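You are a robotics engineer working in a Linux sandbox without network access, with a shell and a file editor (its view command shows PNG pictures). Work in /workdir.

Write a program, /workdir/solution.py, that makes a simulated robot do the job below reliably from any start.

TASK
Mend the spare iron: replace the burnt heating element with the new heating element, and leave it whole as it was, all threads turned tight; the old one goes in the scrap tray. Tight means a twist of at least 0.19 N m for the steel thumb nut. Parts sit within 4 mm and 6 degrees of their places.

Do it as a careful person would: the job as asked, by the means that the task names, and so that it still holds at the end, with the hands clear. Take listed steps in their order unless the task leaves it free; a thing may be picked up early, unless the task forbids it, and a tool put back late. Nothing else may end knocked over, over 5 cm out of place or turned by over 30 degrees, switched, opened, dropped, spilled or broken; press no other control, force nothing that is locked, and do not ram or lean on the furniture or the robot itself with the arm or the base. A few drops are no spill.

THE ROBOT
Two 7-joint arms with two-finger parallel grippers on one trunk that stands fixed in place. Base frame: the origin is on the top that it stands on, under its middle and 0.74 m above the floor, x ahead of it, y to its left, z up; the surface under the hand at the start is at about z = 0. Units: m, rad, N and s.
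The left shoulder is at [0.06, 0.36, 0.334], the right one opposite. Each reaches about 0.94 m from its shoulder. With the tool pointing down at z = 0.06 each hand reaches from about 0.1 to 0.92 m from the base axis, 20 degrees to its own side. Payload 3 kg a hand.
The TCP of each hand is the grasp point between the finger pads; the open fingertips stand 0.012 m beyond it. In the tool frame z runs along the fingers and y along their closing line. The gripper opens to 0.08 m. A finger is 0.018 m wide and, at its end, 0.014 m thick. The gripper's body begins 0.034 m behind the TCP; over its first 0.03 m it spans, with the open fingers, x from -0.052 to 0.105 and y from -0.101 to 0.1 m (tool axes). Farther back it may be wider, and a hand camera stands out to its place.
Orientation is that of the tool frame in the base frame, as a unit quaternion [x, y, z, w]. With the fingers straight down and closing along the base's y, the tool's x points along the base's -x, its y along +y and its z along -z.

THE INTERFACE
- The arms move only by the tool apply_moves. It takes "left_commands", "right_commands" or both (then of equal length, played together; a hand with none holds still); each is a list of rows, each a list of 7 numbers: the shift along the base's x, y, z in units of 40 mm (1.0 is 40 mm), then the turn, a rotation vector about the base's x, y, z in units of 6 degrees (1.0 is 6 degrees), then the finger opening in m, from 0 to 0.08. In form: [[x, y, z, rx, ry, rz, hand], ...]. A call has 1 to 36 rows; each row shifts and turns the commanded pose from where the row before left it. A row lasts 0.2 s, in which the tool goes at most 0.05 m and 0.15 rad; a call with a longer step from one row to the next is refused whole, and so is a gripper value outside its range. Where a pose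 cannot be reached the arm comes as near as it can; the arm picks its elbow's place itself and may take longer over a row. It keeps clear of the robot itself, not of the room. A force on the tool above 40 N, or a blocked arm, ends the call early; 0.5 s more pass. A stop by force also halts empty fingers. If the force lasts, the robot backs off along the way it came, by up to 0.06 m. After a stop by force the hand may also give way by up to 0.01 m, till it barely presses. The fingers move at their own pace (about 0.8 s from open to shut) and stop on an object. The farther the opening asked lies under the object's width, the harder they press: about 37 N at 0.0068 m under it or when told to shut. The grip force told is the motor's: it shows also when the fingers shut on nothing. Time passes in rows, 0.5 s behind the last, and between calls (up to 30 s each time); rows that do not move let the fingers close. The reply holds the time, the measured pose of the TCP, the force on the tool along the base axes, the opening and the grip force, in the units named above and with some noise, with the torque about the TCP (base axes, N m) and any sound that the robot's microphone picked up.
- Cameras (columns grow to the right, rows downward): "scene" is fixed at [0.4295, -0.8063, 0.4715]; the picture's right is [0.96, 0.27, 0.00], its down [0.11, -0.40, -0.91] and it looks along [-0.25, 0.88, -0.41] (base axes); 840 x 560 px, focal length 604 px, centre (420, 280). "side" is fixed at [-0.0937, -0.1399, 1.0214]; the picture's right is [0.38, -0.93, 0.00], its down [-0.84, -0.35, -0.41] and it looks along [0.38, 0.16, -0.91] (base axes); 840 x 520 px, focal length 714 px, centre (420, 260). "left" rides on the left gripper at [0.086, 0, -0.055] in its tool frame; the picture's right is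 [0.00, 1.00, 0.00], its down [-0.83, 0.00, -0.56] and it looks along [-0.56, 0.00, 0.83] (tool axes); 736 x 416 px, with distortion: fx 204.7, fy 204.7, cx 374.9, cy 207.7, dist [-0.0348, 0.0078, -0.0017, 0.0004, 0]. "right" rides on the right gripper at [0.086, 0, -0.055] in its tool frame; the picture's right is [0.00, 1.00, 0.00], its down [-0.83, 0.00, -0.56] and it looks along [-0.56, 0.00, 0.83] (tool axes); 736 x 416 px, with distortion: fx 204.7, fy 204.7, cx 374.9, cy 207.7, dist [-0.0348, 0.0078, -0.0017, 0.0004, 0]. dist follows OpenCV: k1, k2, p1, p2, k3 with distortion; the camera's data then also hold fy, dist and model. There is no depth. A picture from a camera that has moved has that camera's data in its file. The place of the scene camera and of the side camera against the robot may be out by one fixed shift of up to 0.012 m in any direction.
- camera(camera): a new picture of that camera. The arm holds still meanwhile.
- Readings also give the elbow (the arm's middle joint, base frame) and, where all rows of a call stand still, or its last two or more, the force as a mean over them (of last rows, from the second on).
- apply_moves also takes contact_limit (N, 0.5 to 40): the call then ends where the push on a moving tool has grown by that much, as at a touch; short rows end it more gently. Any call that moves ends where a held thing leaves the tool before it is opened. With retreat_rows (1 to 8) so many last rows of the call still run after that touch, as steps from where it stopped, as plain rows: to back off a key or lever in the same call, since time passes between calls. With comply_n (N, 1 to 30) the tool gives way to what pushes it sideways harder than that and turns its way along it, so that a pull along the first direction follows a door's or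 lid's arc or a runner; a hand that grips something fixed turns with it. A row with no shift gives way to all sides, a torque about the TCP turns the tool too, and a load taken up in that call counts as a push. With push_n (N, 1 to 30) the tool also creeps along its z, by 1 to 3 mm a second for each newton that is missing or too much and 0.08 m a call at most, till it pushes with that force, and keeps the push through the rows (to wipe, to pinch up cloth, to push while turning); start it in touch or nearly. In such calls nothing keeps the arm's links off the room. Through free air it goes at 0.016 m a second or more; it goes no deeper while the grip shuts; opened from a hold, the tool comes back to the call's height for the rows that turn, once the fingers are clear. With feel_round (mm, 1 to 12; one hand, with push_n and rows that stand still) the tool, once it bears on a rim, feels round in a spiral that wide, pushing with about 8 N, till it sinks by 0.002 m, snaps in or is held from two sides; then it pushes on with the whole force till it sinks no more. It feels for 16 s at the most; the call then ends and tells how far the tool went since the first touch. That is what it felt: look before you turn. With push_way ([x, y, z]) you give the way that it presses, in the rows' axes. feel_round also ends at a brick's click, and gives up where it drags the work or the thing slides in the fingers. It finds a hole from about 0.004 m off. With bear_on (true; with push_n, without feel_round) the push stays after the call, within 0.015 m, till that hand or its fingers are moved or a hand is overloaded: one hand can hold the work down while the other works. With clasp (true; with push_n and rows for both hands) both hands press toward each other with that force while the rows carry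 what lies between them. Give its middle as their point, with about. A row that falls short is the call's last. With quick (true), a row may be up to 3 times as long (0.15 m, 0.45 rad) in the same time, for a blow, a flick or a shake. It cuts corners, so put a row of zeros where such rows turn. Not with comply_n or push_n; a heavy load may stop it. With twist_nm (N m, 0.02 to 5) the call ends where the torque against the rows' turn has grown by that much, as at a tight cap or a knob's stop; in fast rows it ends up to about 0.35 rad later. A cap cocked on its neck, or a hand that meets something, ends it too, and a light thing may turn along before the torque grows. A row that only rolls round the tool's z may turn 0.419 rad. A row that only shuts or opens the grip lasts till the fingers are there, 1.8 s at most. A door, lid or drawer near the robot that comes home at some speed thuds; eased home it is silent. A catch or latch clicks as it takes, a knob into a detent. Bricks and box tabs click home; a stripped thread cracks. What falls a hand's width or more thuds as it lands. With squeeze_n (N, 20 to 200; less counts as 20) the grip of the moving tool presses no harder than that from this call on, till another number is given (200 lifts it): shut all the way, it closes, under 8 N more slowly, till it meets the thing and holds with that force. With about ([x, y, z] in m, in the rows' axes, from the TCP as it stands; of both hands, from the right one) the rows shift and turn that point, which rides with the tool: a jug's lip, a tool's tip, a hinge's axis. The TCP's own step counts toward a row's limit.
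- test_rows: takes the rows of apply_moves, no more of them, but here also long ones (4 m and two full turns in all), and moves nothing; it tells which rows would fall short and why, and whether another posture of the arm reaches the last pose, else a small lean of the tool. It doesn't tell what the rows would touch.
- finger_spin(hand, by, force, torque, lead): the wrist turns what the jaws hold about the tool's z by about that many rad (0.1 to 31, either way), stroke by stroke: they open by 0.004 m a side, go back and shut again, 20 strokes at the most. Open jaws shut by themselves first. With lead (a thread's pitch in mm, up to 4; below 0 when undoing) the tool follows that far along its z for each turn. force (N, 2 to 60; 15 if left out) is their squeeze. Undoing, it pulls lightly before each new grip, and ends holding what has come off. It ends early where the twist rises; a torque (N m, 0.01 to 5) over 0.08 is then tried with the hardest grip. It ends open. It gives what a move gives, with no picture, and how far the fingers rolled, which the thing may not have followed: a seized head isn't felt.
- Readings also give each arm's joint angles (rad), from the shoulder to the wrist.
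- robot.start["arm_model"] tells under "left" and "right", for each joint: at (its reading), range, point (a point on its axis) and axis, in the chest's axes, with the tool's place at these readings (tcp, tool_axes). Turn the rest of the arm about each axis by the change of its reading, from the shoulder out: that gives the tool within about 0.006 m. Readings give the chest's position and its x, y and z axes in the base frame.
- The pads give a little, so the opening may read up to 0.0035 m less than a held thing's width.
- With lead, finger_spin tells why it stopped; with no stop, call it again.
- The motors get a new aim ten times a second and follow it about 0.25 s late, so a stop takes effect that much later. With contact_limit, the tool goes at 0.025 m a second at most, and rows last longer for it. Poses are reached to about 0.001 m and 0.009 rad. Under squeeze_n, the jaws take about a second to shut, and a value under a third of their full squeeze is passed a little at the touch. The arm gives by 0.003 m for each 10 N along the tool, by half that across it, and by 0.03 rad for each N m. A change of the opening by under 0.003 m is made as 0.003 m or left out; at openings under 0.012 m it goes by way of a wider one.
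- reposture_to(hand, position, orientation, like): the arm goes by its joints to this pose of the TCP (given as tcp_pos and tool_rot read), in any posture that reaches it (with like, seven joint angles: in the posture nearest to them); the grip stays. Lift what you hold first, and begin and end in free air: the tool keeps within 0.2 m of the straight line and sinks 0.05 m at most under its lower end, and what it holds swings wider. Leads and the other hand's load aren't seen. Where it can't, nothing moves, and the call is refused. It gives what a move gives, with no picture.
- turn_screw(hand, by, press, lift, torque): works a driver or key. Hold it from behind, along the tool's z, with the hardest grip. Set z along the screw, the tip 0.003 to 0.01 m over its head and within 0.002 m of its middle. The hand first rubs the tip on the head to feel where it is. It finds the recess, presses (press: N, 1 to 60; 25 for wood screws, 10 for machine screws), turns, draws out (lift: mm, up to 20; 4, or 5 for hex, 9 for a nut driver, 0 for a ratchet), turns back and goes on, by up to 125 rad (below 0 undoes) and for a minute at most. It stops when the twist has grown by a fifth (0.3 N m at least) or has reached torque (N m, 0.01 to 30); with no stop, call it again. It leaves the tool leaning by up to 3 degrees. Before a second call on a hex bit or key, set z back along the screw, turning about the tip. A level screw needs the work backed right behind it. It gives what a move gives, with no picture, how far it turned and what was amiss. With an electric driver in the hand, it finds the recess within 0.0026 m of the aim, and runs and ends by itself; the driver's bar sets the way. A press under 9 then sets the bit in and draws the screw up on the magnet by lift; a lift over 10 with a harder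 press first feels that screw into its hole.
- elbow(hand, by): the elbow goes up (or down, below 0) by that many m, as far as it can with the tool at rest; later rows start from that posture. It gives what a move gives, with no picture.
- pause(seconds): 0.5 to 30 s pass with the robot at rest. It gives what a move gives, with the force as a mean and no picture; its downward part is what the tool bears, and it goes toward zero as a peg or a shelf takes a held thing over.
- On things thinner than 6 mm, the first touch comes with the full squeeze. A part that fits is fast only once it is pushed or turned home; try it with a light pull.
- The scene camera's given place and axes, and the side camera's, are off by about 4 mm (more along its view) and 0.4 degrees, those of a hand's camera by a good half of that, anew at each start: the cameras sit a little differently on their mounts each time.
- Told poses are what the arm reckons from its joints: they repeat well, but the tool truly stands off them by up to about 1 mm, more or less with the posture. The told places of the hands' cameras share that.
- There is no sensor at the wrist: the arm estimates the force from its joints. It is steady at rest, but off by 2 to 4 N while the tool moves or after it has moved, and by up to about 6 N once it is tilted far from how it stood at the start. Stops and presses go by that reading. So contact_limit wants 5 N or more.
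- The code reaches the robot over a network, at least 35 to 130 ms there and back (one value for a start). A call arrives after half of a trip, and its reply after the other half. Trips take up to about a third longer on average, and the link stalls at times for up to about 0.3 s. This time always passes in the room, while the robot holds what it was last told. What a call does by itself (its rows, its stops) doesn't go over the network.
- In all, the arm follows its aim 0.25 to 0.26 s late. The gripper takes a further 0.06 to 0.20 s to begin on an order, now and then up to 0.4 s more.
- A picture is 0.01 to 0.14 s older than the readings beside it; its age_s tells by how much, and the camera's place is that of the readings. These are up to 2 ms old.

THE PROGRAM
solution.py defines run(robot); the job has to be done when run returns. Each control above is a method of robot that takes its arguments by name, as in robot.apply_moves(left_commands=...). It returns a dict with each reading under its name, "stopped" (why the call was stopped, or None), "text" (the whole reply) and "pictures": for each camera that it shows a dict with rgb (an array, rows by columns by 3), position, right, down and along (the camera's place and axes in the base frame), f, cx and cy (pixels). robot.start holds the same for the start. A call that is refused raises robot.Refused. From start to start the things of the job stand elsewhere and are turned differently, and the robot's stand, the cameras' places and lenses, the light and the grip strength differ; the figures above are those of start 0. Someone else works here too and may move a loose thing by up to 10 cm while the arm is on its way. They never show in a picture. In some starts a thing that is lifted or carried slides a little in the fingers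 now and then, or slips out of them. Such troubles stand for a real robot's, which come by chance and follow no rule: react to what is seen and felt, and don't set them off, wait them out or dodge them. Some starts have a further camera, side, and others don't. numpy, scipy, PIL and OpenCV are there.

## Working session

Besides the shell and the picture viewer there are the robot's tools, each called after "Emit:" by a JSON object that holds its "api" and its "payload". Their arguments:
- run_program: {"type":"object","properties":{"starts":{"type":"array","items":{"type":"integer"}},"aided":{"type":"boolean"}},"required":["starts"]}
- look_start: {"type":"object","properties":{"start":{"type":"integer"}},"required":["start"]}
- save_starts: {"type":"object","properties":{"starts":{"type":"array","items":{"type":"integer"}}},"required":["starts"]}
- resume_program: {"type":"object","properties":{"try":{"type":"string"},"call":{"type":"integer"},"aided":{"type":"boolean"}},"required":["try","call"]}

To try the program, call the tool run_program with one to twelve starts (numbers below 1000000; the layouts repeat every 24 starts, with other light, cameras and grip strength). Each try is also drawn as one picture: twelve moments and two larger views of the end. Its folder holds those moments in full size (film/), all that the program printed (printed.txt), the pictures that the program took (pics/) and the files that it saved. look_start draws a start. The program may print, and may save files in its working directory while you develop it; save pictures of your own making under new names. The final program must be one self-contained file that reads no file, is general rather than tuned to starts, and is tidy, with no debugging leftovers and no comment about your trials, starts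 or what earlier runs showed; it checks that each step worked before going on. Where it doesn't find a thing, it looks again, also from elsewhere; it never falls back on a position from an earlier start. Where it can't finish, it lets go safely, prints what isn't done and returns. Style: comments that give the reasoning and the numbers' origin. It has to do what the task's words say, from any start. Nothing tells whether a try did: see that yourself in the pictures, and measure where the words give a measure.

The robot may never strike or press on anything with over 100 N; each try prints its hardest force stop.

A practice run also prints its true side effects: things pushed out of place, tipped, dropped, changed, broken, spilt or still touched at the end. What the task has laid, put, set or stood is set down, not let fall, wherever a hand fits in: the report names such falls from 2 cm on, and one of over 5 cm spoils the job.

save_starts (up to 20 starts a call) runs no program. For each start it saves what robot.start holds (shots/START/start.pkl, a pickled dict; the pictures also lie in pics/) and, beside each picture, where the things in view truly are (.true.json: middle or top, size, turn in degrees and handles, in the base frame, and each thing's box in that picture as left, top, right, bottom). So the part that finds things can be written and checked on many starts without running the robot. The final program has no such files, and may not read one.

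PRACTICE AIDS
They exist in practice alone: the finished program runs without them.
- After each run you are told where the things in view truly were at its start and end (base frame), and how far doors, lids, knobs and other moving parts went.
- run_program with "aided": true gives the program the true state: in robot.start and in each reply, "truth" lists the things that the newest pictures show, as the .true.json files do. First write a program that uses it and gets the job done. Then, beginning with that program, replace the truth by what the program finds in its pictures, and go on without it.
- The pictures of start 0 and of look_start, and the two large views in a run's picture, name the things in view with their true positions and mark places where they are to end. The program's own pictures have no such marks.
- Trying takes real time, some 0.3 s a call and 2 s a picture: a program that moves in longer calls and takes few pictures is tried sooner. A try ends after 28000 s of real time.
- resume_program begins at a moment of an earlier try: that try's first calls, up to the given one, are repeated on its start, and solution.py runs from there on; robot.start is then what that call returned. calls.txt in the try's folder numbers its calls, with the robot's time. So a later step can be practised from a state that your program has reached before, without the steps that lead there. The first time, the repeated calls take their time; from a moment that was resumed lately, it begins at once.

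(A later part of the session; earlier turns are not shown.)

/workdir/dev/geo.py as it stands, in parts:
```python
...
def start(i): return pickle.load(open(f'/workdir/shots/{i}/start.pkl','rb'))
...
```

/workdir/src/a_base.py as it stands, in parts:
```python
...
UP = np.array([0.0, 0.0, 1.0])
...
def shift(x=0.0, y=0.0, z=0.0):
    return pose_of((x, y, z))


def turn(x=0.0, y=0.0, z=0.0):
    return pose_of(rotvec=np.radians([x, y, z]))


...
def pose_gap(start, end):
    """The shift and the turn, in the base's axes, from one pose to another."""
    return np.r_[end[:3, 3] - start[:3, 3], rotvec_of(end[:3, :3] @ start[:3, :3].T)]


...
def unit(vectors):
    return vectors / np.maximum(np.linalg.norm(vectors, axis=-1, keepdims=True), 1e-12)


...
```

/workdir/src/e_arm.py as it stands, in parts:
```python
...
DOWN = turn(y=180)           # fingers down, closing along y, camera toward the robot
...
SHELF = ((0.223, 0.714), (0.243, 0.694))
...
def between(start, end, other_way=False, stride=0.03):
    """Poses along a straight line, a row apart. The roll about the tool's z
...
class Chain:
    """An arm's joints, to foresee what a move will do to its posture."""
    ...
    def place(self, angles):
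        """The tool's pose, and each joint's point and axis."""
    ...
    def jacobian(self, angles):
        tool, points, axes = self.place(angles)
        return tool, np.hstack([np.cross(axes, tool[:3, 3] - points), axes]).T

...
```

View /workdir/start0/pics/000_scene.png

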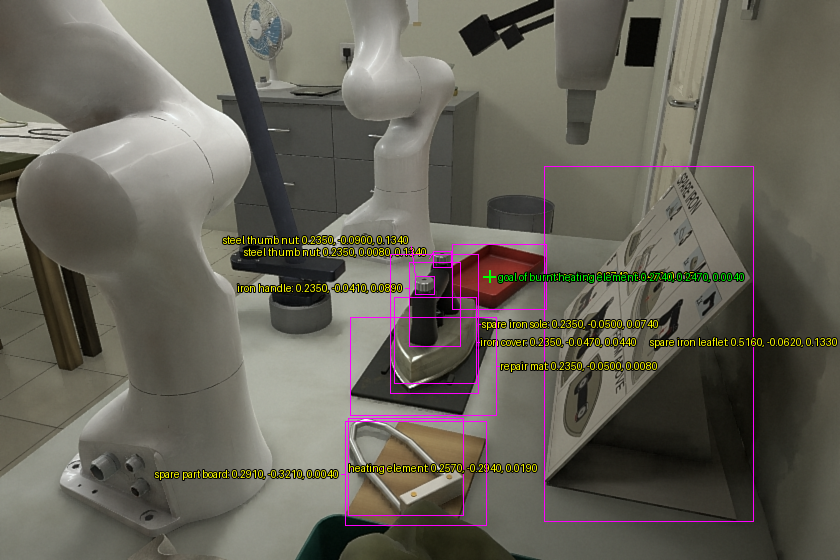

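```bash
cd /workdir; cat runs/020_start12/printed.txt | cut -c1-220 | head -120; python3 - <<'E'
import sys;sys.path.insert(0,'dev')
from geo import *
s=start(0)
for h in('left','right'):
    m=s['arm_model'][h]
    for k in m: print(h,k,np.round(m[k],3).tolist())
E
```

```text
[6 p1 12s]    search span 0.18 n 53 cpu 1.9 match 0.98 seen 636 at [237.0, -49.0, 4.0] yaw 0 tilt 0
[6 p1 12s] found mat at [237.0, -49.1, 4.3] yaw 0.0 tilt 0.0 ERR [2.0, 0.9, -3.7] 0.0
[13 p5 24s] calibrated left [-0.4 -2.  -0.9] [-0.05 -0.05 -0.01] mat 0.98 sole 0.92 rear nut 0.75 front nut 0.72 handle 0.68 cover 0.81 burnt element 0.00 new element 0.00 mat at [234.7, -49.9, 4.2] yaw -0.0 tilt 0.0 ERR
[16 p6 32s]    search span 0.18 n 15 cpu 1.2 match 0.66 seen 1058 at [501.0, -139.0, 131.0] yaw 3 tilt 0
[16 p6 32s] found leaflet at [501.4, -139.1, 131.0] yaw 2.5 tilt 0.0 ERR [-0.6, -1.1, -2.0] -0.5
[17 p7 32s]    search span 0.15 n 45 cpu 1.1 match 0.87 seen 410 at [325.0, 270.0, 15.0] yaw -11 tilt 0
[17 p7 32s] found scrap tray at [325.3, 270.4, 14.5] yaw -11.1 tilt 0.0 ERR [0.3, 1.4, -0.5] -0.1
[18 p7 36s]    elbow {'hand': 'left', 'by': -0.03} p=[0.2361, -0.0491, 0.2595] F=[0.9, 0.0, -0.7] w=0.08 STOP= 
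[20 p8 39s]    search span 0.16 n 63 cpu 1.6 match 0.83 seen 598 at [277.0, -325.0, 20.0] yaw 34 tilt 2
[20 p8 39s] found new element at [277.1, -324.7, 19.9] yaw 33.8 tilt 1.5 ERR [-0.9, 0.3, 0.9] -0.2
[20 p8 39s] == unscrew rear nut cpu 15
[20 p8 39s] plan rear nut cpu 0.2 left grip [1]
[22 p8 52s]    elbow {'hand': 'left', 'by': -0.03} p=[0.2578, -0.2484, 0.24] F=[0.0, -1.2, -0.5] w=0.042 STOP= 
[24 p9 56s]   track rear nut n1 m 0.66 s 168 at [234.6, 8.0, 134.5] yaw -0.0 tilt 0.0 ERR [-0.4, -0.0, 0.5]
[26 p10 57s]   track rear nut n2 m 0.63 s 220 at [234.8, 8.1, 134.5] yaw -0.0 tilt 0.0 ERR [-0.2, 0.1, 0.5]
[29 p11 61s]   track rear nut n3 m 0.69 s 288 at [234.8, 8.0, 134.5] yaw -0.0 tilt 0.0 ERR [-0.2, -0.0, 0.5]
[30 p11 127s]    finger_spin {'hand': 'left', 'by': -25, 'lead': -1, 'torque': 0.6} p=[0.2349, 0.0079, 0.1431] F=[-0.2, 0.4, 0.6] w=0.0385 STOP= fingers rolled: -14.486 | strokes: 6
[31 p11 189s]    finger_spin {'hand': 'left', 'by': -25, 'lead': -1, 'torque': 0.6} p=[0.2346, 0.0077, 0.1451] F=[0.4, 0.3, 0.4] w=0.0385 STOP= fingers rolled: -12.566 | strokes: 5
[32 p11 248s]    finger_spin {'hand': 'left', 'by': -25, 'lead': -1, 'torque': 0.6} p=[0.2345, 0.0077, 0.1515] F=[-0.4, 0.8, -1.1] w=0.0244 STOP=it has come off its thread and is still held fingers rolled: -12.566 | stro
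[34 p11 251s]    elbow {'hand': 'left', 'by': -0.03} p=[0.2344, 0.0079, 0.1512] F=[0.8, 0.1, -0.4] w=0.0241 STOP= 
[36 p12 252s]   weigh rear nut m 0.64 s 274 w 0.0241 slid [-0.4, 0.2, -0.6] [-0.1, 1.1, -0.2] at [234.9, 7.7, 176.0] yaw 112.5 tilt 1.0 ERR [-0.1, 0.7, 0.0] Ttilt 1
[40 p13 262s]   weigh rear nut m 0.67 s 289 w 0.0241 slid [0.5, -0.0, -1.2] [-0.1, 1.2, -0.2] at [372.6, 461.7, 58.8] yaw -90.1 tilt 0.1 ERR [0.6, -0.3, 0.8]
[44 p13 269s]    apply_moves {'contact_limit': 6} p=[0.3716, 0.4608, 0.0146] F=[-0.6, 0.8, 1.4] w=0.0241 STOP=stopped in row 2 (left hand): the force on the tool changed by as much 
[45 p14 269s]   weigh rear nut m 0.76 s 289 w 0.0241 slid [0.1, -0.0, -1.2] [-0.0, 1.2, -0.2] at [371.8, 460.9, 9.3] yaw -89.4 tilt 0.3 ERR [0.8, -0.1, 0.3]
[48 p15 272s]   track rear nut n1 m 0.79 s 221 at [370.9, 461.0, 8.5] yaw -90.0 tilt 0.0 ERR [-0.1, 0.0, -0.5]
[48 p15 272s] == unscrew front nut cpu 16
[48 p15 272s] plan front nut cpu 0.3 left grip [0]
[53 p16 283s]   track front nut n1 m 0.71 s 169 at [235.2, -90.7, 134.5] yaw -0.0 tilt 0.0 ERR [0.2, -0.7, 0.5]
[55 p17 284s]   track front nut n2 m 0.68 s 221 at [235.1, -90.6, 134.5] yaw -0.0 tilt 0.0 ERR [0.1, -0.6, 0.5]
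[58 p18 288s]   track front nut n3 m 0.64 s 285 at [235.3, -90.4, 134.5] yaw -0.0 tilt 0.0 ERR [0.3, -0.4, 0.5]
[60 p18 354s]    finger_spin {'hand': 'left', 'by': -25, 'lead': -1, 'torque': 0.6} p=[0.2351, -0.09, 0.1432] F=[2.6, -1.4, -0.1] w=0.0405 STOP= fingers rolled: -13.788 | strokes: 5
[61 p18 419s]    finger_spin {'hand': 'left', 'by': -25, 'lead': -1, 'torque': 0.6} p=[0.235, -0.0901, 0.1447] F=[1.6, 2.0, -0.8] w=0.0385 STOP= fingers rolled: -12.566 | strokes: 5
[62 p18 481s]    finger_spin {'hand': 'left', 'by': -25, 'lead': -1, 'torque': 0.6} p=[0.2337, -0.0905, 0.1521] F=[1.4, 0.2, -0.8] w=0.0244 STOP=it has come off its thread and is still held fingers rolled: -12.566 | stro
[65 p19 484s]   weigh front nut m 0.70 s 270 w 0.0241 slid [-0.9, 0.2, -0.3] [-0.2, 0.2, -0.2] at [234.4, -89.2, 175.9] yaw 71.1 tilt 0.3 ERR [0.4, 0.8, -0.1]
[67 p19 489s]    elbow {'hand': 'left', 'by': -0.1} p=[0.3684, 0.2214, 0.1823] F=[0.6, -1.0, -1.2] w=0.0241 STOP= 
[69 p20 493s]   weigh front nut m 0.66 s 285 w 0.0241 slid [-1.2, -0.1, -0.3] [-0.5, 0.3, 0.1] at [446.9, 401.4, 58.4] yaw 45.0 tilt 0.2 ERR [0.9, 0.4, 0.4]
[73 p20 500s]    apply_moves {'contact_limit': 6} p=[0.4463, 0.4005, 0.0146] F=[1.9, -1.8, 1.1] w=0.0241 STOP=stopped in row 2 (left hand): the force on the tool changed by as much 
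[74 p21 500s]   weigh front nut m 0.74 s 278 w 0.0241 slid [-1.2, -0.0, -0.7] [-0.6, 0.2, -0.0] at [447.2, 401.4, 8.8] yaw 45.1 tilt 0.3 ERR [0.2, 0.4, -0.2]
[77 p22 503s]   track front nut n1 m 0.69 s 219 at [446.9, 400.9, 8.5] yaw 45.0 tilt 0.0 ERR [-0.1, -0.1, -0.5]
[77 p22 503s] == bring handle cpu 17
[77 p22 503s] plan handle cpu 1.1 left grip [1]
[81 p23 513s]   track handle n1 m 0.78 s 606 at [234.5, -41.2, 89.0] yaw 0.1 tilt 0.0 ERR [-0.5, -0.2, 0.0] 0.1
[83 p24 514s]   track handle n2 m 0.81 s 717 at [234.5, -41.3, 89.1] yaw 0.1 tilt 0.0 ERR [-0.5, -0.3, 0.1] 0.1
[86 p25 518s]   track handle n3 m 0.68 s 639 at [234.5, -41.4, 89.1] yaw 0.1 tilt 0.0 ERR [-0.5, -0.4, 0.1] 0.1
[90 p26 524s]   weigh handle m 0.76 s 651 w 0.03 slid [0.0, -0.0, 0.5] [-0.1, 0.3, 0.2] at [234.4, -41.3, 196.0] yaw -0.0 tilt 0.4 ERR [0.4, -0.3, 0.0] -0.0
[93 p27 531s]   weigh handle m 0.77 s 651 w 0.03 slid [0.2, 0.0, 0.7] [0.2, 0.5, 0.1] at [506.3, 325.2, 86.6] yaw -89.9 tilt 0.2 ERR [-0.7, 0.2, -0.4] 0.1
[98 p28 538s]   weigh handle m 0.75 s 651 w 0.03 slid [0.0, 0.0, 0.5] [0.1, 0.3, 0.1] at [507.4, 325.9, 36.9] yaw -89.8 tilt 0.2 ERR [-0.6, -0.1, -0.1] 0.2
[101 p29 541s]   track handle n1 m 0.81 s 739 at [507.3, 325.7, 37.1] yaw -89.9 tilt 0.0 ERR [-0.7, -0.3, 0.1] 0.1
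[101 p29 541s] == bring cover cpu 19
[101 p29 541s] plan cover cpu 0.1 left grip [0]
[105 p30 548s]   track cover n1 m 0.84 s 887 at [234.2, -45.5, 44.4] yaw -0.1 tilt 0.0 ERR [0.2, 1.5, 0.4] -0.1
[107 p31 550s]   track cover n2 m 0.84 s 998 at [234.2, -45.6, 44.5] yaw -0.0 tilt 0.0 ERR [0.2, 1.4, 0.5] -0.0
[110 p32 553s]   track cover n3 m 0.78 s 1042 at [234.3, -45.5, 44.3] yaw 0.0 tilt 0.1 ERR [0.3, 1.5, 0.3] 0.0
[113 p33 559s]   weigh cover m 0.76 s 1051 w 0.031 slid [0.0, -0.1, 0.0] [-0.3, 0.0, -0.4] at [233.7, -45.5, 186.6] yaw 0.2 tilt 0.1 ERR [-0.3, 1.5, 0.6] 0.2
[114 p33 560s]    elbow {'hand': 'left', 'by': -0.03} p=[0.2339, -0.0406, 0.2102] F=[0.7, -1.4, -1.7] w=0.031 STOP= 
[116 p33 564s]    elbow {'hand': 'left', 'by': -0.03} p=[0.4802, 0.1783, 0.2104] F=[-0.7, -1.0, -3.0] w=0.031 STOP= 
[118 p34 566s]   weigh cover m 0.72 s 1060 w 0.031 slid [0.2, 0.0, -0.2] [-0.3, -0.1, -0.3] at [477.5, 176.5, 75.8] yaw -45.4 tilt 0.1 ERR [0.5, 1.5, 0.8] -0.4
[122 p34 573s]    apply_moves {'contact_limit': 6} p=[0.4803, 0.1795, 0.0501] F=[1.2, -0.9, -0.4] w=0.031 STOP=stopped in row 2 (left hand): the force on the tool changed by as much 
[123 p35 573s]   weigh cover m 0.74 s 1042 w 0.031 slid [-0.3, -0.3, -0.0] [-0.3, 0.3, -0.4] at [476.5, 175.9, 26.4] yaw -45.1 tilt 0.1 ERR [0.5, 0.9, 0.4] -0.1
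[126 p36 576s]   track cover n1 m 0.80 s 1041 at [476.5, 175.6, 26.4] yaw -45.3 tilt 0.0 ERR [0.5, 0.6, 0.4] -0.3
[126 p36 576s] == bring burnt element cpu 20
[126 p36 576s] plan burnt element cpu 0.2 left grip [0]
[130 p37 585s]   track burnt element n1 m 0.86 s 821 at [234.1, -36.8, 30.9] yaw 0.2 tilt 0.7 ERR [0.1, 1.2, 1.9] 0.2
[132 p38 586s]   track burnt element n2 m 0.82 s 985 at [234.3, -36.7, 30.6] yaw 0.2 tilt 0.5 ERR [0.3, 1.3, 1.6] 0.2
[135 p39 590s]   track burnt element n3 m 0.86 s 949 at [234.3, -36.7, 30.5] yaw 0.2 tilt 0.5 ERR [0.3, 1.3, 1.5] 0.2
[139 p40 596s]   weigh burnt element m 0.87 s 1175 w 0.0144 slid [-0.1, 0.0, 0.1] [-0.0, -0.3, 0.3] at [234.0, -37.0, 170.3] yaw 0.3 tilt 0.2 ERR [-0.0, 1.0, 1.3] 0.3
[142 p41 601s]   weigh burnt element m 0.89 s 1175 w 0.0144 slid [-0.0, 0.1, 0.3] [-0.1, -0.3, 0.2] at [323.5, 258.2, 66.3] yaw -11.3 tilt 0.2 ERR [0.5, 1.2, 0.3] -0.3
[142 p41 601s]   track scrap tray n1 m 0.89 s 376 at [324.9, 268.7, 14.6] yaw -10.9 tilt 0.0 ERR [-0.1, -0.3, -0.4] 0.1
[146 p41 608s]    apply_moves {'contact_limit': 6} p=[0.3564, 0.3263, 0.0322] F=[1.2, -0.9, 1.0] w=0.0144 STOP=stopped in row 2 (left hand): the force on the tool changed by as much 
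[147 p42 608s]   weigh burnt element m 0.84 s 1156 w 0.0144 slid [0.5, -0.1, -0.5] [-0.3, 0.0, 0.0] at [322.3, 257.1, 16.5] yaw -10.9 tilt 0.5 ERR [0.3, 1.1, 1.5] 0.1
[150 p43 611s]   track burnt element n1 m 0.00 s 0 at [322.6, 257.0, 16.1] yaw -10.9 tilt 0.0 ERR [0.6, 1.0, 1.1] 0.1
[150 p43 611s] == locate_sole  cpu 20
[155 p45 621s]   track sole n2 m 0.90 s 791 at [234.1, -50.3, 78.9] yaw 0.1 tilt 0.0 ERR [0.1, -0.3, 3.9] 0.1
[155 p45 621s] == bring new element cpu 21
[155 p45 621s] plan new element cpu 0.1 left grip [0]
[158 p46 629s]   track new element n1 m 0.85 s 879 at [277.3, -323.8, 20.2] yaw 34.0 tilt 0.7 ERR [-0.7, 1.2, 1.2] 0.0
[160 p47 630s]   track new element n2 m 0.84 s 1119 at [277.4, -323.8, 20.3] yaw 34.1 tilt 0.3 ERR [-0.6, 1.2, 1.3] 0.1
[163 p48 634s]   track new element n3 m 0.86 s 1163 at [277.5, -323.8, 20.2] yaw 34.1 tilt 0.3 ERR [-0.5, 1.2, 1.2] 0.1
[166 p49 638s]   weigh new element m 0.80 s 1150 w 0.0144 slid [-0.1, 0.2, 0.6] [0.1, -0.1, 0.0] at [277.3, -323.8, 69.2] yaw 34.1 tilt 0.3 ERR [-0.7, 1.2, 1.2] 0.1
[167 p49 640s]    elbow {'hand': 'left', 'by': -0.06} p=[0.2532, -0.2512, 0.087] F=[0.0, 0.5, -1.7] w=0.0144 STOP= 
[169 p49 645s]    elbow {'hand': 'left', 'by': -0.03} p=[0.2528, -0.0356, 0.1877] F=[0.8, 1.8, -2.0] w=0.0144 STOP= 
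[171 p50 647s]   weigh new element m 0.79 s 1150 w 0.0144 slid [-0.4, 0.1, 1.0] [0.3, 0.1, 0.2] at [234.3, -36.0, 170.2] yaw 0.0 tilt 0.1 ERR [0.3, 1.0, 1.2] 0.0
[171 p50 647s]   track sole n1 m 0.89 s 661 at [234.2, -50.2, 78.9] yaw 0.1 tilt 0.0 ERR [0.2, -0.2, 3.9] 0.1
[175 p50 659s]    apply_moves {'contact_limit': 6} p=[0.2541, 0.0374, 0.0471] F=[0.1, 1.6, -0.6] w=0.0144 STOP=stopped in row 5 (left hand): the force on the tool changed by as much 
[176 p51 659s]   weigh new element m 0.68 s 1155 w 0.0144 slid [0.1, 0.1, 0.5] [0.2, -0.4, 0.1] at [234.5, -37.0, 30.2] yaw 0.4 tilt 0.4 ERR [-0.5, 1.0, 1.2] -0.6
[179 p52 662s]   track new element n1 m 0.80 s 968 at [234.8, -37.3, 29.6] yaw 0.6 tilt 0.8 ERR [-0.2, 1.7, 0.6] -0.4
[179 p52 662s] == locate_sole  cpu 21
[180 p52 663s]    elbow {'hand': 'left', 'by': -0.06} p=[0.2544, 0.037, 0.0865] F=[1.2, 0.7, -0.3] w=0.0324 STOP= 
[184 p53 670s]    elbow {'hand': 'left', 'by': -0.03} p=[0.2342, -0.0491, 0.1901] F=[0.2, 1.2, 0.0] w=0.0324 STOP= 
[186 p54 673s]   track sole n2 m 0.87 s 795 at [234.0, -50.4, 78.9] yaw 0.1 tilt 0.1 ERR [-0.0, -0.4, 3.9] 0.1
[186 p54 673s] == bring cover cpu 22
[186 p54 673s] plan cover cpu 0.1 left grip [0]
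[190 p55 680s]   track cover n1 m 0.75 s 924 at [476.4, 175.4, 26.4] yaw -45.2 tilt 0.0 ERR [0.4, 0.4, 0.4] -0.2
[192 p56 682s]   track cover n2 m 0.81 s 1039 at [476.5, 175.3, 26.4] yaw -45.3 tilt 0.1 ERR [0.5, 0.3, 0.4] -0.3
[195 p57 685s]   track cover n3 m 0.79 s 1091 at [476.4, 175.4, 26.5] yaw -45.2 tilt 0.1 ERR [0.4, 0.4, 0.5] -0.2
[199 p58 690s]   weigh cover m 0.71 s 1064 w 0.0309 slid [0.1, 0.2, 0.7] [-0.1, 0.2, 0.5] at [475.8, 176.2, 75.8] yaw -45.3 tilt 0.1 ERR [0.8, 1.2, -0.2] -0.3
[202 p59 696s]   weigh cover m 0.75 s 1062 w 0.0309 slid [0.1, -0.0, 0.6] [-0.1, 0.2, 0.4] at [234.2, -46.2, 185.3] yaw 0.1 tilt 0.0 ERR [-0.8, 1.8, 0.3] 0.1
[202 p59 696s]   track sole n1 m 0.89 s 106 at [234.0, -50.4, 78.9] yaw 0.1 tilt 0.1 ERR [-0.0, -0.4, 3.9] 0.1
[207 p60 708s]   weigh cover m 0.75 s 1064 w 0.0309 slid [0.1, 0.2, 0.9] [-0.1, 0.3, 0.6] at [234.3, -46.1, 44.1] yaw -0.2 tilt 0.1 ERR [-0.7, 1.9, 0.1] -0.2
[210 p61 711s]   track cover n1 m 0.84 s 1002 at [234.4, -46.2, 44.5] yaw -0.1 tilt 0.1 ERR [-0.6, 0.8, 0.5] -0.1
[210 p61 711s] == locate_sole  cpu 22
[213 p62 715s]    elbow {'hand': 'left', 'by': -0.03} p=[0.2344, -0.0508, 0.1902] F=[0.9, 0.8, 0.2] w=0.0489 STOP= 
[215 p63 718s]   track sole n2 m 0.79 s 506 at [233.9, -50.3, 78.9] yaw -0.0 tilt 0.1 ERR [-0.1, -0.3, 3.9] -0.0
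[215 p63 718s] == bring handle cpu 22
[215 p63 718s] plan handle cpu 0.1 left grip [0]
[219 p64 727s]   track handle n1 m 0.70 s 593 at [507.4, 325.5, 37.1] yaw -90.0 tilt 0.0 ERR [-0.6, -0.5, 0.1] 0.0
[221 p65 728s]   track handle n2 m 0.64 s 714 at [507.5, 325.6, 37.1] yaw -89.9 tilt 0.0 ERR [-0.5, -0.4, 0.1] 0.1
[224 p66 732s]   track handle n3 m 0.60 s 679 at [507.5, 325.6, 37.1] yaw -90.0 tilt 0.1 ERR [-0.5, -0.4, 0.1] 0.0
[228 p67 736s]   weigh handle m 0.73 s 688 w 0.03 slid [0.1, 0.0, 0.0] [0.0, 0.4, 0.1] at [507.4, 325.0, 87.3] yaw -90.2 tilt 0.3 ERR [0.4, 0.0, 0.3] -0.2
[231 p68 743s]   weigh handle m 0.69 s 672 w 0.03 slid [0.2, -0.2, -0.1] [0.2, 0.2, 0.2] at [233.3, -40.8, 195.8] yaw -0.2 tilt 0.2 ERR [-0.7, 0.2, -0.2] -0.2
[231 p68 743s]   track sole n1 m 0.90 s 163 at [233.7, -50.8, 78.9] yaw 0.3 tilt 0.1 ERR [-0.3, -0.8, 3.9] 0.3
[235 p68 750s]    apply_moves {'contact_limit': 6} p=[0.2348, -0.0419, 0.1756] F=[0.9, -0.4, -2.0] w=0.03 STOP=stopped in row 7 (left hand): the force on the tool changed by as much 
[236 p69 750s]   weigh handle m 0.70 s 668 w 0.03 slid [0.3, -0.3, -0.2] [0.3, 0.1, 0.2] at [234.5, -41.6, 150.8] yaw 0.3 tilt 0.3 ERR [-0.5, 0.4, -0.2] -0.7
[238 p70 752s]   weigh handle m 0.69 s 660 w 0.03 slid [0.0, -0.3, -0.3] [0.2, 0.1, 0.2] at [234.2, -42.1, 195.8] yaw 0.3 tilt 0.3 ERR [0.2, -0.1, -0.2] -0.7
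[238 p70 752s]   track sole n1 m 0.82 s 167 at [233.5, -50.6, 78.9] yaw 0.0 tilt 0.1 ERR [-0.5, -0.6, 3.9] 0.0
[242 p70 760s]    apply_moves {'contact_limit': 6} p=[0.2336, -0.0398, 0.1757] F=[1.0, -0.4, 0.6] w=0.03 STOP=stopped in row 7 (left hand): the force on the tool changed by as much 
[243 p71 760s]   weigh handle m 0.69 s 674 w 0.03 slid [0.2, -0.2, -0.2] [0.4, 0.1, 0.3] at [233.4, -39.3, 150.9] yaw 0.3 tilt 0.1 ERR [-0.6, 0.7, -0.1] -0.7
[245 p72 761s]   weigh handle m 0.68 s 684 w 0.03 slid [0.3, 0.0, -0.4] [0.3, 0.0, 0.3] at [233.2, -38.9, 196.3] yaw 0.3 tilt 0.1 ERR [-0.8, 0.1, 0.3] -0.7
[245 p72 761s]   track sole n1 m 0.81 s 161 at [233.8, -50.4, 78.9] yaw 0.2 tilt 0.1 ERR [-0.2, -0.4, 3.9] 0.2
[249 p72 768s]    apply_moves {'contact_limit': 6} p=[0.2337, -0.0434, 0.1908] F=[2.2, -0.5, -1.7] w=0.03 STOP=stopped in row 4 (left hand): the force on the tool changed by as much 
left at [0.48, -0.412, 0.154, 2.386, 0.066, 1.164, 0.594]
left range [[-2.862, 2.862], [-1.728, 1.728], [-2.862, 2.862], [0.105, 3.037], [-2.862, 2.862], [-0.576, 3.124], [-3.648, 2.077]]
left point [[0.06, 0.36, 0.0], [0.06, 0.36, 0.0], [-0.052, 0.418, 0.29], [0.008, 0.373, 0.322], [0.324, 0.152, 0.246], [0.324, 0.152, 0.246], [0.397, 0.103, 0.139]]
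left axis [[0.0, 0.0, -1.0], [0.461, 0.887, 0.0], [0.355, -0.185, -0.916], [0.581, 0.812, 0.061], [-0.761, 0.514, 0.396], [0.56, 0.828, 0.0], [0.0, -0.0, 1.0]]Traceback (most recent call last):
  File "<stdin>", line 6, in <module>
    return _wrapfunc(a, 'round', decimals=decimals, out=out)
    return _wrapit(obj, method, *args, **kwds)
    result = getattr(arr, method)(*args, **kwds)
numpy._core._exceptions._UFuncOutputCastingError: Cannot cast ufunc 'multiply' output from dtype('float64') to dtype('bool') with casting rule 'same_kind'
```

```bash
cd /workdir; cat > dev/swv.py <<'E'
import sys;sys.path.insert(0,'/workdir/dev')
from lib import *
S=start(0)
CH={h:Chain(S['arm_model'][h],np.array(S['chest position'])) for h in('left','right')}
def swivel(c,q,sign=1):
    _,p,_=c.place(q);u=unit(p[4]-p[1]);side=unit(np.cross(u,UP))*sign;top=np.cross(side,u)*sign
    return np.degrees(np.arctan2((p[3]-p[1])@side,(p[3]-p[1])@top))
def ik(c,q,pose,sw,sign=1):
    for _ in range(60):
        T,J=c.jacobian(q);s=swivel(c,q,sign)
        g=np.r_[pose_gap(T,pose),np.radians(sw-s)]
        if abs(g).max()<1e-4:return q
        row=np.radians([(swivel(c,q+1e-5*e,sign)-s)/1e-5 for e in np.eye(7)])
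        A=np.vstack([J,row]);d=A.T@np.linalg.solve(A@A.T+1e-5*np.eye(7),g);q=q+d*min(1,.3/abs(d).max())
def head(c,q):
    _,p,a=c.place(q);back=a[4]*np.sign(a[4]@(p[3]-p[4]))
    pts=np.vstack([p[4]+np.linspace(0,.31,12)[:,None]*back,p[3]+np.linspace(-.06,.06,3)[:,None]*a[3]])
    h=min(np.hypot((x-pts[:,0]).clip(0),(z-pts[:,2]).clip(0)).min() for x,z in SHELF)
    mast=np.array([0,0,.09])+np.linspace(0,.9,40)[:,None]*[-.26,0,.96]
    return h,np.linalg.norm(pts[:,None]-mast,axis=2).min()
if __name__=='__main__':
    c=CH['left'];q0=ik(c,c.at,c.tool,30);print(q0.round(2))
    for x,y,z in[(.235,0,.14),(.235,0,.26),(.335,.06,.26),(.235,-.2,.14),(.335,-.2,.26),(.27,.2,.04),(.27,.2,.2),(.35,.3,.04),(.35,.3,.2),(.35,.3,.26),(.5,.3,.02),(.5,.3,.22),(.6,.3,.22),(.7,.2,.22),(.7,.2,.02),(.42,.5,.02),(.42,.5,.22),(.26,.6,.3),(.28,-.3,.04),(.28,-.3,.2),(.25,-.38,.04),(.25,-.38,.2)]:
      for yaw in(-150,-90,0,90):
        out=[]
        P=shift(x,y,z)@turn(z=yaw)@DOWN
        q=q0
        for p in between(c.tool,P)[2::3]+[P]:
            q=ik(c,q,p,30) if q is not None else None
        for sw in(10,20,30,40,55,70):
            r=None if q is None else ik(c,q,P,sw)
            if r is None:out.append('    --    ');continue
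            m=np.minimum(r-c.low,c.high-r);h,ma=head(c,r)
            out.append(f"{'L%d'%(m.argmin()+1) if m.min()<.05 else '  '}{h*1000:4.0f}{ma*1000:4.0f}")
        print(x,y,z,f'{yaw:4d}',' |'.join(out),None if q is None else q.round(1))
E
OMP_NUM_THREADS=1 python3 dev/swv.py
```

```text
[-0.28 -0.61  0.8   2.37  0.44  1.26  0.28]
0.235 0 0.14 -150    144 247 |   196 219 |   250 176 |   303 137 |   345  98 |   359  75 [-0.3 -0.5  1.6  2.7  0.9  0.7 -2.1]
0.235 0 0.14  -90    144 247 |   196 219 |   250 176 |   303 137 |   345  98 |   359  75 [-0.3 -0.5  1.6  2.7  0.9  0.7 -1.1]
0.235 0 0.14    0    144 247 |   196 219 |   250 176 |   303 137 |   345  98 |   359  75 [-0.3 -0.5  1.6  2.7  0.9  0.7  0.5]
0.235 0 0.14   90 L7 144 247 |L7 196 219 |L7 250 176 |   303 137 |   345  98 |   359  75 [-0.3 -0.5  1.6  2.7  0.9  0.7  2.1]
0.235 0 0.26 -150    171 283 |   202 258 |   223 226 |   237 191 |   244 142 |   245 104 [ 0.1 -0.6  1.   2.6  0.6  1.  -2. ]
0.235 0 0.26  -90    171 283 |   202 258 |   223 226 |   237 191 |   244 142 |   245 104 [ 0.1 -0.6  1.   2.6  0.6  1.  -0.9]
0.235 0 0.26    0    170 283 |   202 258 |   223 225 |   236 191 |   244 142 |   245 104 [ 0.1 -0.6  1.   2.6  0.6  1.   0.7]
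0.235 0 0.26   90 L7 170 283 |L7 202 258 |L7 223 226 |L7 236 191 |   244 142 |   245 104 [ 0.1 -0.6  1.   2.6  0.6  1.   2.2]
0.335 0.06 0.26 -150    136 319 |   159 273 |   179 231 |   195 194 |   214 134 |   225  83 [-0.2 -0.6  1.   2.6  0.6  1.  -2.2]
0.335 0.06 0.26  -90    136 319 |   159 273 |   179 231 |   196 194 |   214 134 |   225  83 [-0.2 -0.6  1.   2.6  0.6  1.  -1.2]
0.335 0.06 0.26    0    136 319 |   159 273 |   179 231 |   195 194 |   214 134 |   225  83 [-0.2 -0.6  1.   2.6  0.6  1.   0.4]
0.335 0.06 0.26   90 L7 136 319 |L7 159 273 |   179 231 |   195 194 |   214 134 |   225  83 [-0.2 -0.6  1.   2.6  0.6  1.   1.9]
0.235 -0.2 0.14 -150    148 201 |   185 161 |   229 131 |   274  91 |   340  35 |   357  10 [-1.  -0.7  2.2  2.   0.7  0.8 -1.8]
0.235 -0.2 0.14  -90    148 201 |   185 161 |   229 131 |   274  91 |   340  35 |   357  10 [-1.  -0.7  2.2  2.   0.7  0.8 -0.8]
0.235 -0.2 0.14    0    148 201 |   185 161 |   229 131 |   274  91 |   340  35 |   357  10 [-1.  -0.7  2.2  2.   0.7  0.8  0.8]
0.235 -0.2 0.14   90 L7 148 201 |L7 185 161 |L7 229 131 |L7 274  91 |L7 340  35 |L7 357  10 [-1.  -0.7  2.2  2.   0.7  0.8  2.4]
0.335 -0.2 0.26 -150    113 237 |   145 196 |   171 159 |   192 127 |   214  90 |   225  65 [-1.1 -0.6  2.   1.8  0.6  1.1 -1.9]
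0.335 -0.2 0.26  -90    113 237 |   145 196 |   171 159 |   192 127 |   214  90 |   225  65 [-1.1 -0.6  2.   1.8  0.6  1.1 -0.8]
0.335 -0.2 0.26    0    113 237 |   145 196 |   171 159 |   192 127 |   214  90 |   225  65 [-1.1 -0.6  2.   1.8  0.6  1.1  0.7]
0.335 -0.2 0.26   90 L7 113 237 |L7 145 196 |L7 171 159 |L7 192 127 |L7 214  90 |L7 225  65 [-1.1 -0.6  2.   1.8  0.6  1.1  2.3]
0.27 0.2 0.04 -150    115 253 |   156 202 |   205 161 |   258 136 |   341  98 |   423  81 [-0.9 -0.5  2.   2.9  1.6  0.5 -3. ]
0.27 0.2 0.04  -90    115 253 |   156 202 |   205 161 |   258 136 |   341  98 |   423  81 [-0.9 -0.5  2.   2.9  1.6  0.5 -2. ]
0.27 0.2 0.04    0    115 253 |   156 202 |   205 161 |   258 136 |   341  98 |   423  81 [-0.9 -0.5  2.   2.9  1.6  0.5 -0.4]
0.27 0.2 0.04   90    115 253 |   156 202 |   205 161 |   258 136 |   341  98 |   423  81 [-0.9 -0.5  2.   2.9  1.6  0.5  1.1]
0.27 0.2 0.2 -150 L4 227 357 |L4 245 326 |L4 261 284 |L4 275 241 |L4 289 187 |L4 293 145 [ 0.2 -0.9  0.7  3.1  0.6  0.9 -2.4]
0.27 0.2 0.2  -90 L4 227 357 |L4 245 326 |L4 261 284 |L4 275 241 |L4 289 187 |L4 293 145 [ 0.2 -0.9  0.7  3.1  0.6  0.9 -1.4]
0.27 0.2 0.2    0 L4 226 357 |L4 245 326 |L4 261 284 |L4 275 241 |L4 289 187 |L4 293 145 [ 0.2 -0.9  0.7  3.1  0.6  0.9  0.2]
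0.27 0.2 0.2   90 L4 226 357 |L4 245 326 |L4 261 283 |L4 274 241 |L4 289 187 |L4 293 145 [ 0.2 -0.9  0.7  3.1  0.6  0.9  1.8]
0.35 0.3 0.04 -150     80 326 |   103 272 |   134 220 |   172 172 |   239 106 |   316  58 [-1.4 -0.6  2.   2.8  1.5  0.5 -3.4]
0.35 0.3 0.04  -90     80 326 |   103 272 |   134 220 |   172 172 |   239 106 |   316  58 [-1.4 -0.6  2.   2.8  1.5  0.5 -2.4]
0.35 0.3 0.04    0     80 326 |   103 272 |   134 220 |   172 172 |   239 106 |   316  58 [-1.4 -0.6  2.   2.8  1.5  0.5 -0.8]
0.35 0.3 0.04   90     80 326 |   103 272 |   134 220 |   172 172 |   239 106 |   316  58 [-1.4 -0.6  2.   2.8  1.5  0.5  0.7]
0.35 0.3 0.2 -150 L4 176 286 |L4 188 238 |   201 192 |   216 149 |   243  97 |   270  63 [-0.4 -0.7  0.8  3.   0.7  0.9 -2.9]
0.35 0.3 0.2  -90 L4 176 286 |L4 188 238 |   201 192 |   216 149 |   243  97 |   270  63 [-0.4 -0.7  0.8  3.   0.7  0.9 -1.8]
0.35 0.3 0.2    0 L4 176 286 |L4 188 238 |   201 192 |   216 149 |   243  97 |   270  63 [-0.4 -0.7  0.8  3.   0.7  0.9 -0.3]
0.35 0.3 0.2   90 L4 176 286 |L4 187 238 |   201 192 |   216 149 |   243  97 |   270  63 [-0.4 -0.7  0.8  3.   0.7  0.9  1.3]
0.35 0.3 0.26 -150    175 287 |   180 241 |   187 197 |   195 155 |   208 102 |   222  65 [-0.3 -0.9  0.6  2.9  0.5  1.1 -2.8]
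0.35 0.3 0.26  -90    175 287 |   180 241 |   187 197 |   195 155 |   208 102 |   222  65 [-0.3 -0.9  0.6  2.9  0.5  1.1 -1.8]
0.35 0.3 0.26    0    175 287 |   180 241 |   187 197 |   195 155 |   208 102 |   222  65 [-0.3 -0.9  0.6  2.9  0.5  1.1 -0.2]
0.35 0.3 0.26   90    175 287 |   180 241 |   187 197 |   195 155 |   208 102 |   222  65 [-0.3 -0.9  0.6  2.9  0.5  1.1  1.4]
0.5 0.3 0.02 -150    103 402 |   110 355 |   124 314 |   148 276 |   198 225 |   263 180 [-2.  -0.7  2.3  2.4  1.2  0.5 -3.3]
0.5 0.3 0.02  -90    103 402 |   110 355 |   124 314 |   148 276 |   198 224 |   263 180 [-2.  -0.7  2.3  2.4  1.2  0.5 -2.3]
0.5 0.3 0.02    0    103 402 |   110 355 |   124 314 |   148 276 |   198 224 |   263 180 [-2.  -0.7  2.3  2.4  1.2  0.5 -0.7]
0.5 0.3 0.02   90    103 402 |   110 355 |   124 314 |   148 276 |   198 225 |   263 180 [-2.  -0.7  2.3  2.4  1.2  0.5  0.9]
0.5 0.3 0.22 -150     58 331 |    71 288 |    89 251 |   113 222 |   160 192 |   218 177 [-1.2 -0.5  1.3  2.5  0.7  0.9 -3. ]
0.5 0.3 0.22  -90     58 331 |    71 288 |    89 251 |   113 222 |   160 192 |   218 177 [-1.2 -0.5  1.3  2.5  0.7  0.9 -1.9]
0.5 0.3 0.22    0     58 331 |    71 288 |    89 251 |   113 222 |   160 192 |   218 177 [-1.2 -0.5  1.3  2.5  0.7  0.9 -0.4]
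0.5 0.3 0.22   90     58 331 |    71 288 |    89 251 |   113 222 |   160 192 |   218 177 [-1.2 -0.5  1.3  2.5  0.7  0.9  1.2]
0.6 0.3 0.22 -150     54 385 |    67 351 |    86 322 |   112 300 |   147 276 |   194 263 [-1.7 -0.5  1.8  2.2  0.6  0.9 -3. ]
0.6 0.3 0.22  -90     54 385 |    67 351 |    86 322 |   112 300 |   147 276 |   194 263 [-1.7 -0.5  1.8  2.2  0.6  0.9 -1.9]
0.6 0.3 0.22    0     54 385 |    67 351 |    86 322 |   112 300 |   147 276 |   194 263 [-1.7 -0.5  1.8  2.2  0.6  0.9 -0.3]
0.6 0.3 0.22   90     54 385 |    67 351 |    86 322 |   112 300 |   147 276 |   194 263 [-1.7 -0.5  1.8  2.2  0.6  0.9  1.2]
0.7 0.2 0.22 -150     91 416 |   101 388 |   113 365 |   126 345 |   157 324 |   197 312 [-2.1 -0.7  2.2  1.7  0.6  1.1 -2.7]
0.7 0.2 0.22  -90     90 416 |   101 388 |   113 365 |   126 345 |   157 324 |   197 312 [-2.1 -0.7  2.2  1.7  0.6  1.1 -1.7]
0.7 0.2 0.22    0     91 416 |   101 388 |   113 365 |   126 345 |   157 324 |   197 312 [-2.1 -0.7  2.2  1.7  0.6  1.1 -0.1]
0.7 0.2 0.22   90     91 416 |   101 388 |   113 365 |   127 345 |   157 325 |   197 313 [-2.1 -0.7  2.2  1.7  0.6  1.1  1.5]
0.7 0.2 0.02 -150 L3 193 442 |   195 409 |   203 380 |   217 354 |   247 321 |   285 295 [-2.3 -1.   2.5  1.7  0.8  0.8 -2.8]
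0.7 0.2 0.02  -90 L3 193 442 |   195 409 |   203 380 |   217 354 |   247 321 |   285 295 [-2.3 -1.   2.5  1.7  0.8  0.8 -1.8]
0.7 0.2 0.02    0 L3 193 442 |   195 409 |   203 380 |   217 354 |   247 321 |   285 295 [-2.3 -1.   2.5  1.7  0.8  0.8 -0.2]
0.7 0.2 0.02   90 L3 193 442 |   195 409 |   203 380 |   217 354 |   247 321 |   285 295 [-2.3 -1.   2.5  1.7  0.8  0.8  1.4]
0.42 0.5 0.02 -150 L7  91 481 |L7  98 448 |L7 112 417 |L7 133 387 |L7 180 343 |L7 240 299 [-2.3 -0.7  2.2  2.6  1.4  0.5 -3.9]
0.42 0.5 0.02  -90 L1  91 481 |    98 448 |   112 417 |   133 387 |   180 343 |   240 299 [-2.3 -0.7  2.2  2.6  1.4  0.5 -2.9]
0.42 0.5 0.02    0 L1  91 481 |    98 448 |   112 417 |   133 387 |   180 343 |   240 299 [-2.3 -0.7  2.2  2.6  1.4  0.5 -1.3]
0.42 0.5 0.02   90 L1  91 481 |    98 448 |   112 417 |   133 387 |   180 343 |   240 299 [-2.3 -0.7  2.2  2.6  1.4  0.5  0.3]
0.42 0.5 0.22 -150     81 337 |    76 314 |    79 299 |L7  99 290 |L7 149 285 |L7 193 285 [-1.4 -0.6  1.1  2.7  0.7  0.9 -3.5]
0.42 0.5 0.22  -90     81 337 |    76 314 |    79 299 |    99 290 |   149 285 |   193 285 [-1.4 -0.6  1.1  2.7  0.7  0.9 -2.4]
0.42 0.5 0.22    0     81 337 |    76 314 |    79 299 |    99 290 |   149 285 |   193 285 [-1.4 -0.6  1.1  2.7  0.7  0.9 -0.9]
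0.42 0.5 0.22   90     81 337 |    75 314 |    79 299 |    99 290 |   149 285 |   193 285 [-1.4 -0.6  1.1  2.7  0.7  0.9  0.7]
0.26 0.6 0.3 -150 L7 152 257 |L7 132 257 |L7 112 257 |L7 100 266 |L7 125 294 |L7 177 329 [-1.5 -0.9  0.6  2.8  0.5  1.2 -3.9]
0.26 0.6 0.3  -90    152 257 |   132 257 |   112 256 |   100 266 |   125 294 |   177 329 [-1.5 -0.9  0.6  2.8  0.5  1.2 -2.8]
0.26 0.6 0.3    0    152 257 |   132 257 |   112 256 |   100 266 |   125 294 |   177 329 [-1.5 -0.9  0.6  2.8  0.5  1.2 -1.3]
0.26 0.6 0.3   90    152 257 |   132 257 |   112 256 |   100 266 |   125 294 |   177 329 [-1.5 -0.9  0.6  2.8  0.5  1.2  0.3]
0.28 -0.3 0.04 -150 L3 219 165 |   233 128 |   256  97 |   284  72 |   331  52 |   379  50 [-1.4 -1.   2.5  1.5  0.7  0.9 -1.7]
0.28 -0.3 0.04  -90 L3 219 165 |   233 128 |   256  97 |   284  72 |   331  52 |   379  50 [-1.4 -1.   2.5  1.5  0.7  0.9 -0.7]
0.28 -0.3 0.04    0 L3 219 165 |   233 128 |   256  97 |   284  72 |   331  52 |   378  50 [-1.4 -1.   2.5  1.5  0.7  0.9  0.9]
0.28 -0.3 0.04   90 L7 219 165 |L7 233 128 |L7 256  97 |L7 284  72 |L7 331  52 |L7 378  50 [-1.4 -1.   2.5  1.5  0.7  0.9  2.4]
0.28 -0.3 0.2 -150 L3 159 190 |   180 155 |   209 124 |   239  98 |   278  70 |   288  55 [-1.3 -0.8  2.3  1.6  0.6  1.1 -1.7]
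0.28 -0.3 0.2  -90 L3 159 190 |   181 155 |   209 124 |   239  98 |   278  70 |   288  55 [-1.3 -0.8  2.3  1.6  0.6  1.1 -0.6]
0.28 -0.3 0.2    0 L3 159 190 |   181 155 |   209 124 |   239  98 |   278  70 |   288  55 [-1.3 -0.8  2.3  1.5  0.6  1.1  0.9]
0.28 -0.3 0.2   90 L7 159 190 |L7 180 155 |L7 209 124 |L7 239  98 |L7 278  70 |L7 288  55 [-1.3 -0.8  2.3  1.6  0.6  1.1  2.5]
0.25 -0.38 0.04 -150 L3 286 140 |   289 118 |   298  98 |   311  84 |   336  70 |   364  67 [-1.5 -1.2  2.6  1.1  0.6  1.  -1.5]
0.25 -0.38 0.04  -90 L3 286 140 |   289 118 |   299  98 |   312  84 |   336  70 |   364  67 [-1.5 -1.2  2.6  1.1  0.6  1.  -0.5]
0.25 -0.38 0.04    0 L3 286 140 |   290 118 |   299  98 |   312  84 |   336  70 |   364  67 [-1.5 -1.2  2.6  1.1  0.6  1.   1.1]
0.25 -0.38 0.04   90 L7 286 140 |L7 290 118 |L7 299  98 |L7 312  84 |L7 336  70 |L7 364  67 [-1.5 -1.2  2.6  1.1  0.6  1.   2.6]
0.25 -0.38 0.2 -150 L3 203 161 |   223 138 |   235 118 |   251 103 |   279  86 |   291  79 [-1.4 -1.   2.5  1.1  0.6  1.2 -1.5]
0.25 -0.38 0.2  -90 L3 203 161 |   223 138 |   235 118 |   251 103 |   279  86 |   291  79 [-1.4 -1.   2.5  1.1  0.6  1.2 -0.5]
0.25 -0.38 0.2    0 L3 203 161 |   223 138 |   235 118 |   251 103 |   279  86 |   291  79 [-1.4 -1.   2.5  1.1  0.6  1.2  1.1]
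0.25 -0.38 0.2   90 L7 203 161 |L7 223 138 |L7 235 118 |L7 251 103 |L7 279  86 |L7 291  79 [-1.4 -1.   2.5  1.1  0.6  1.2  2.7]
```

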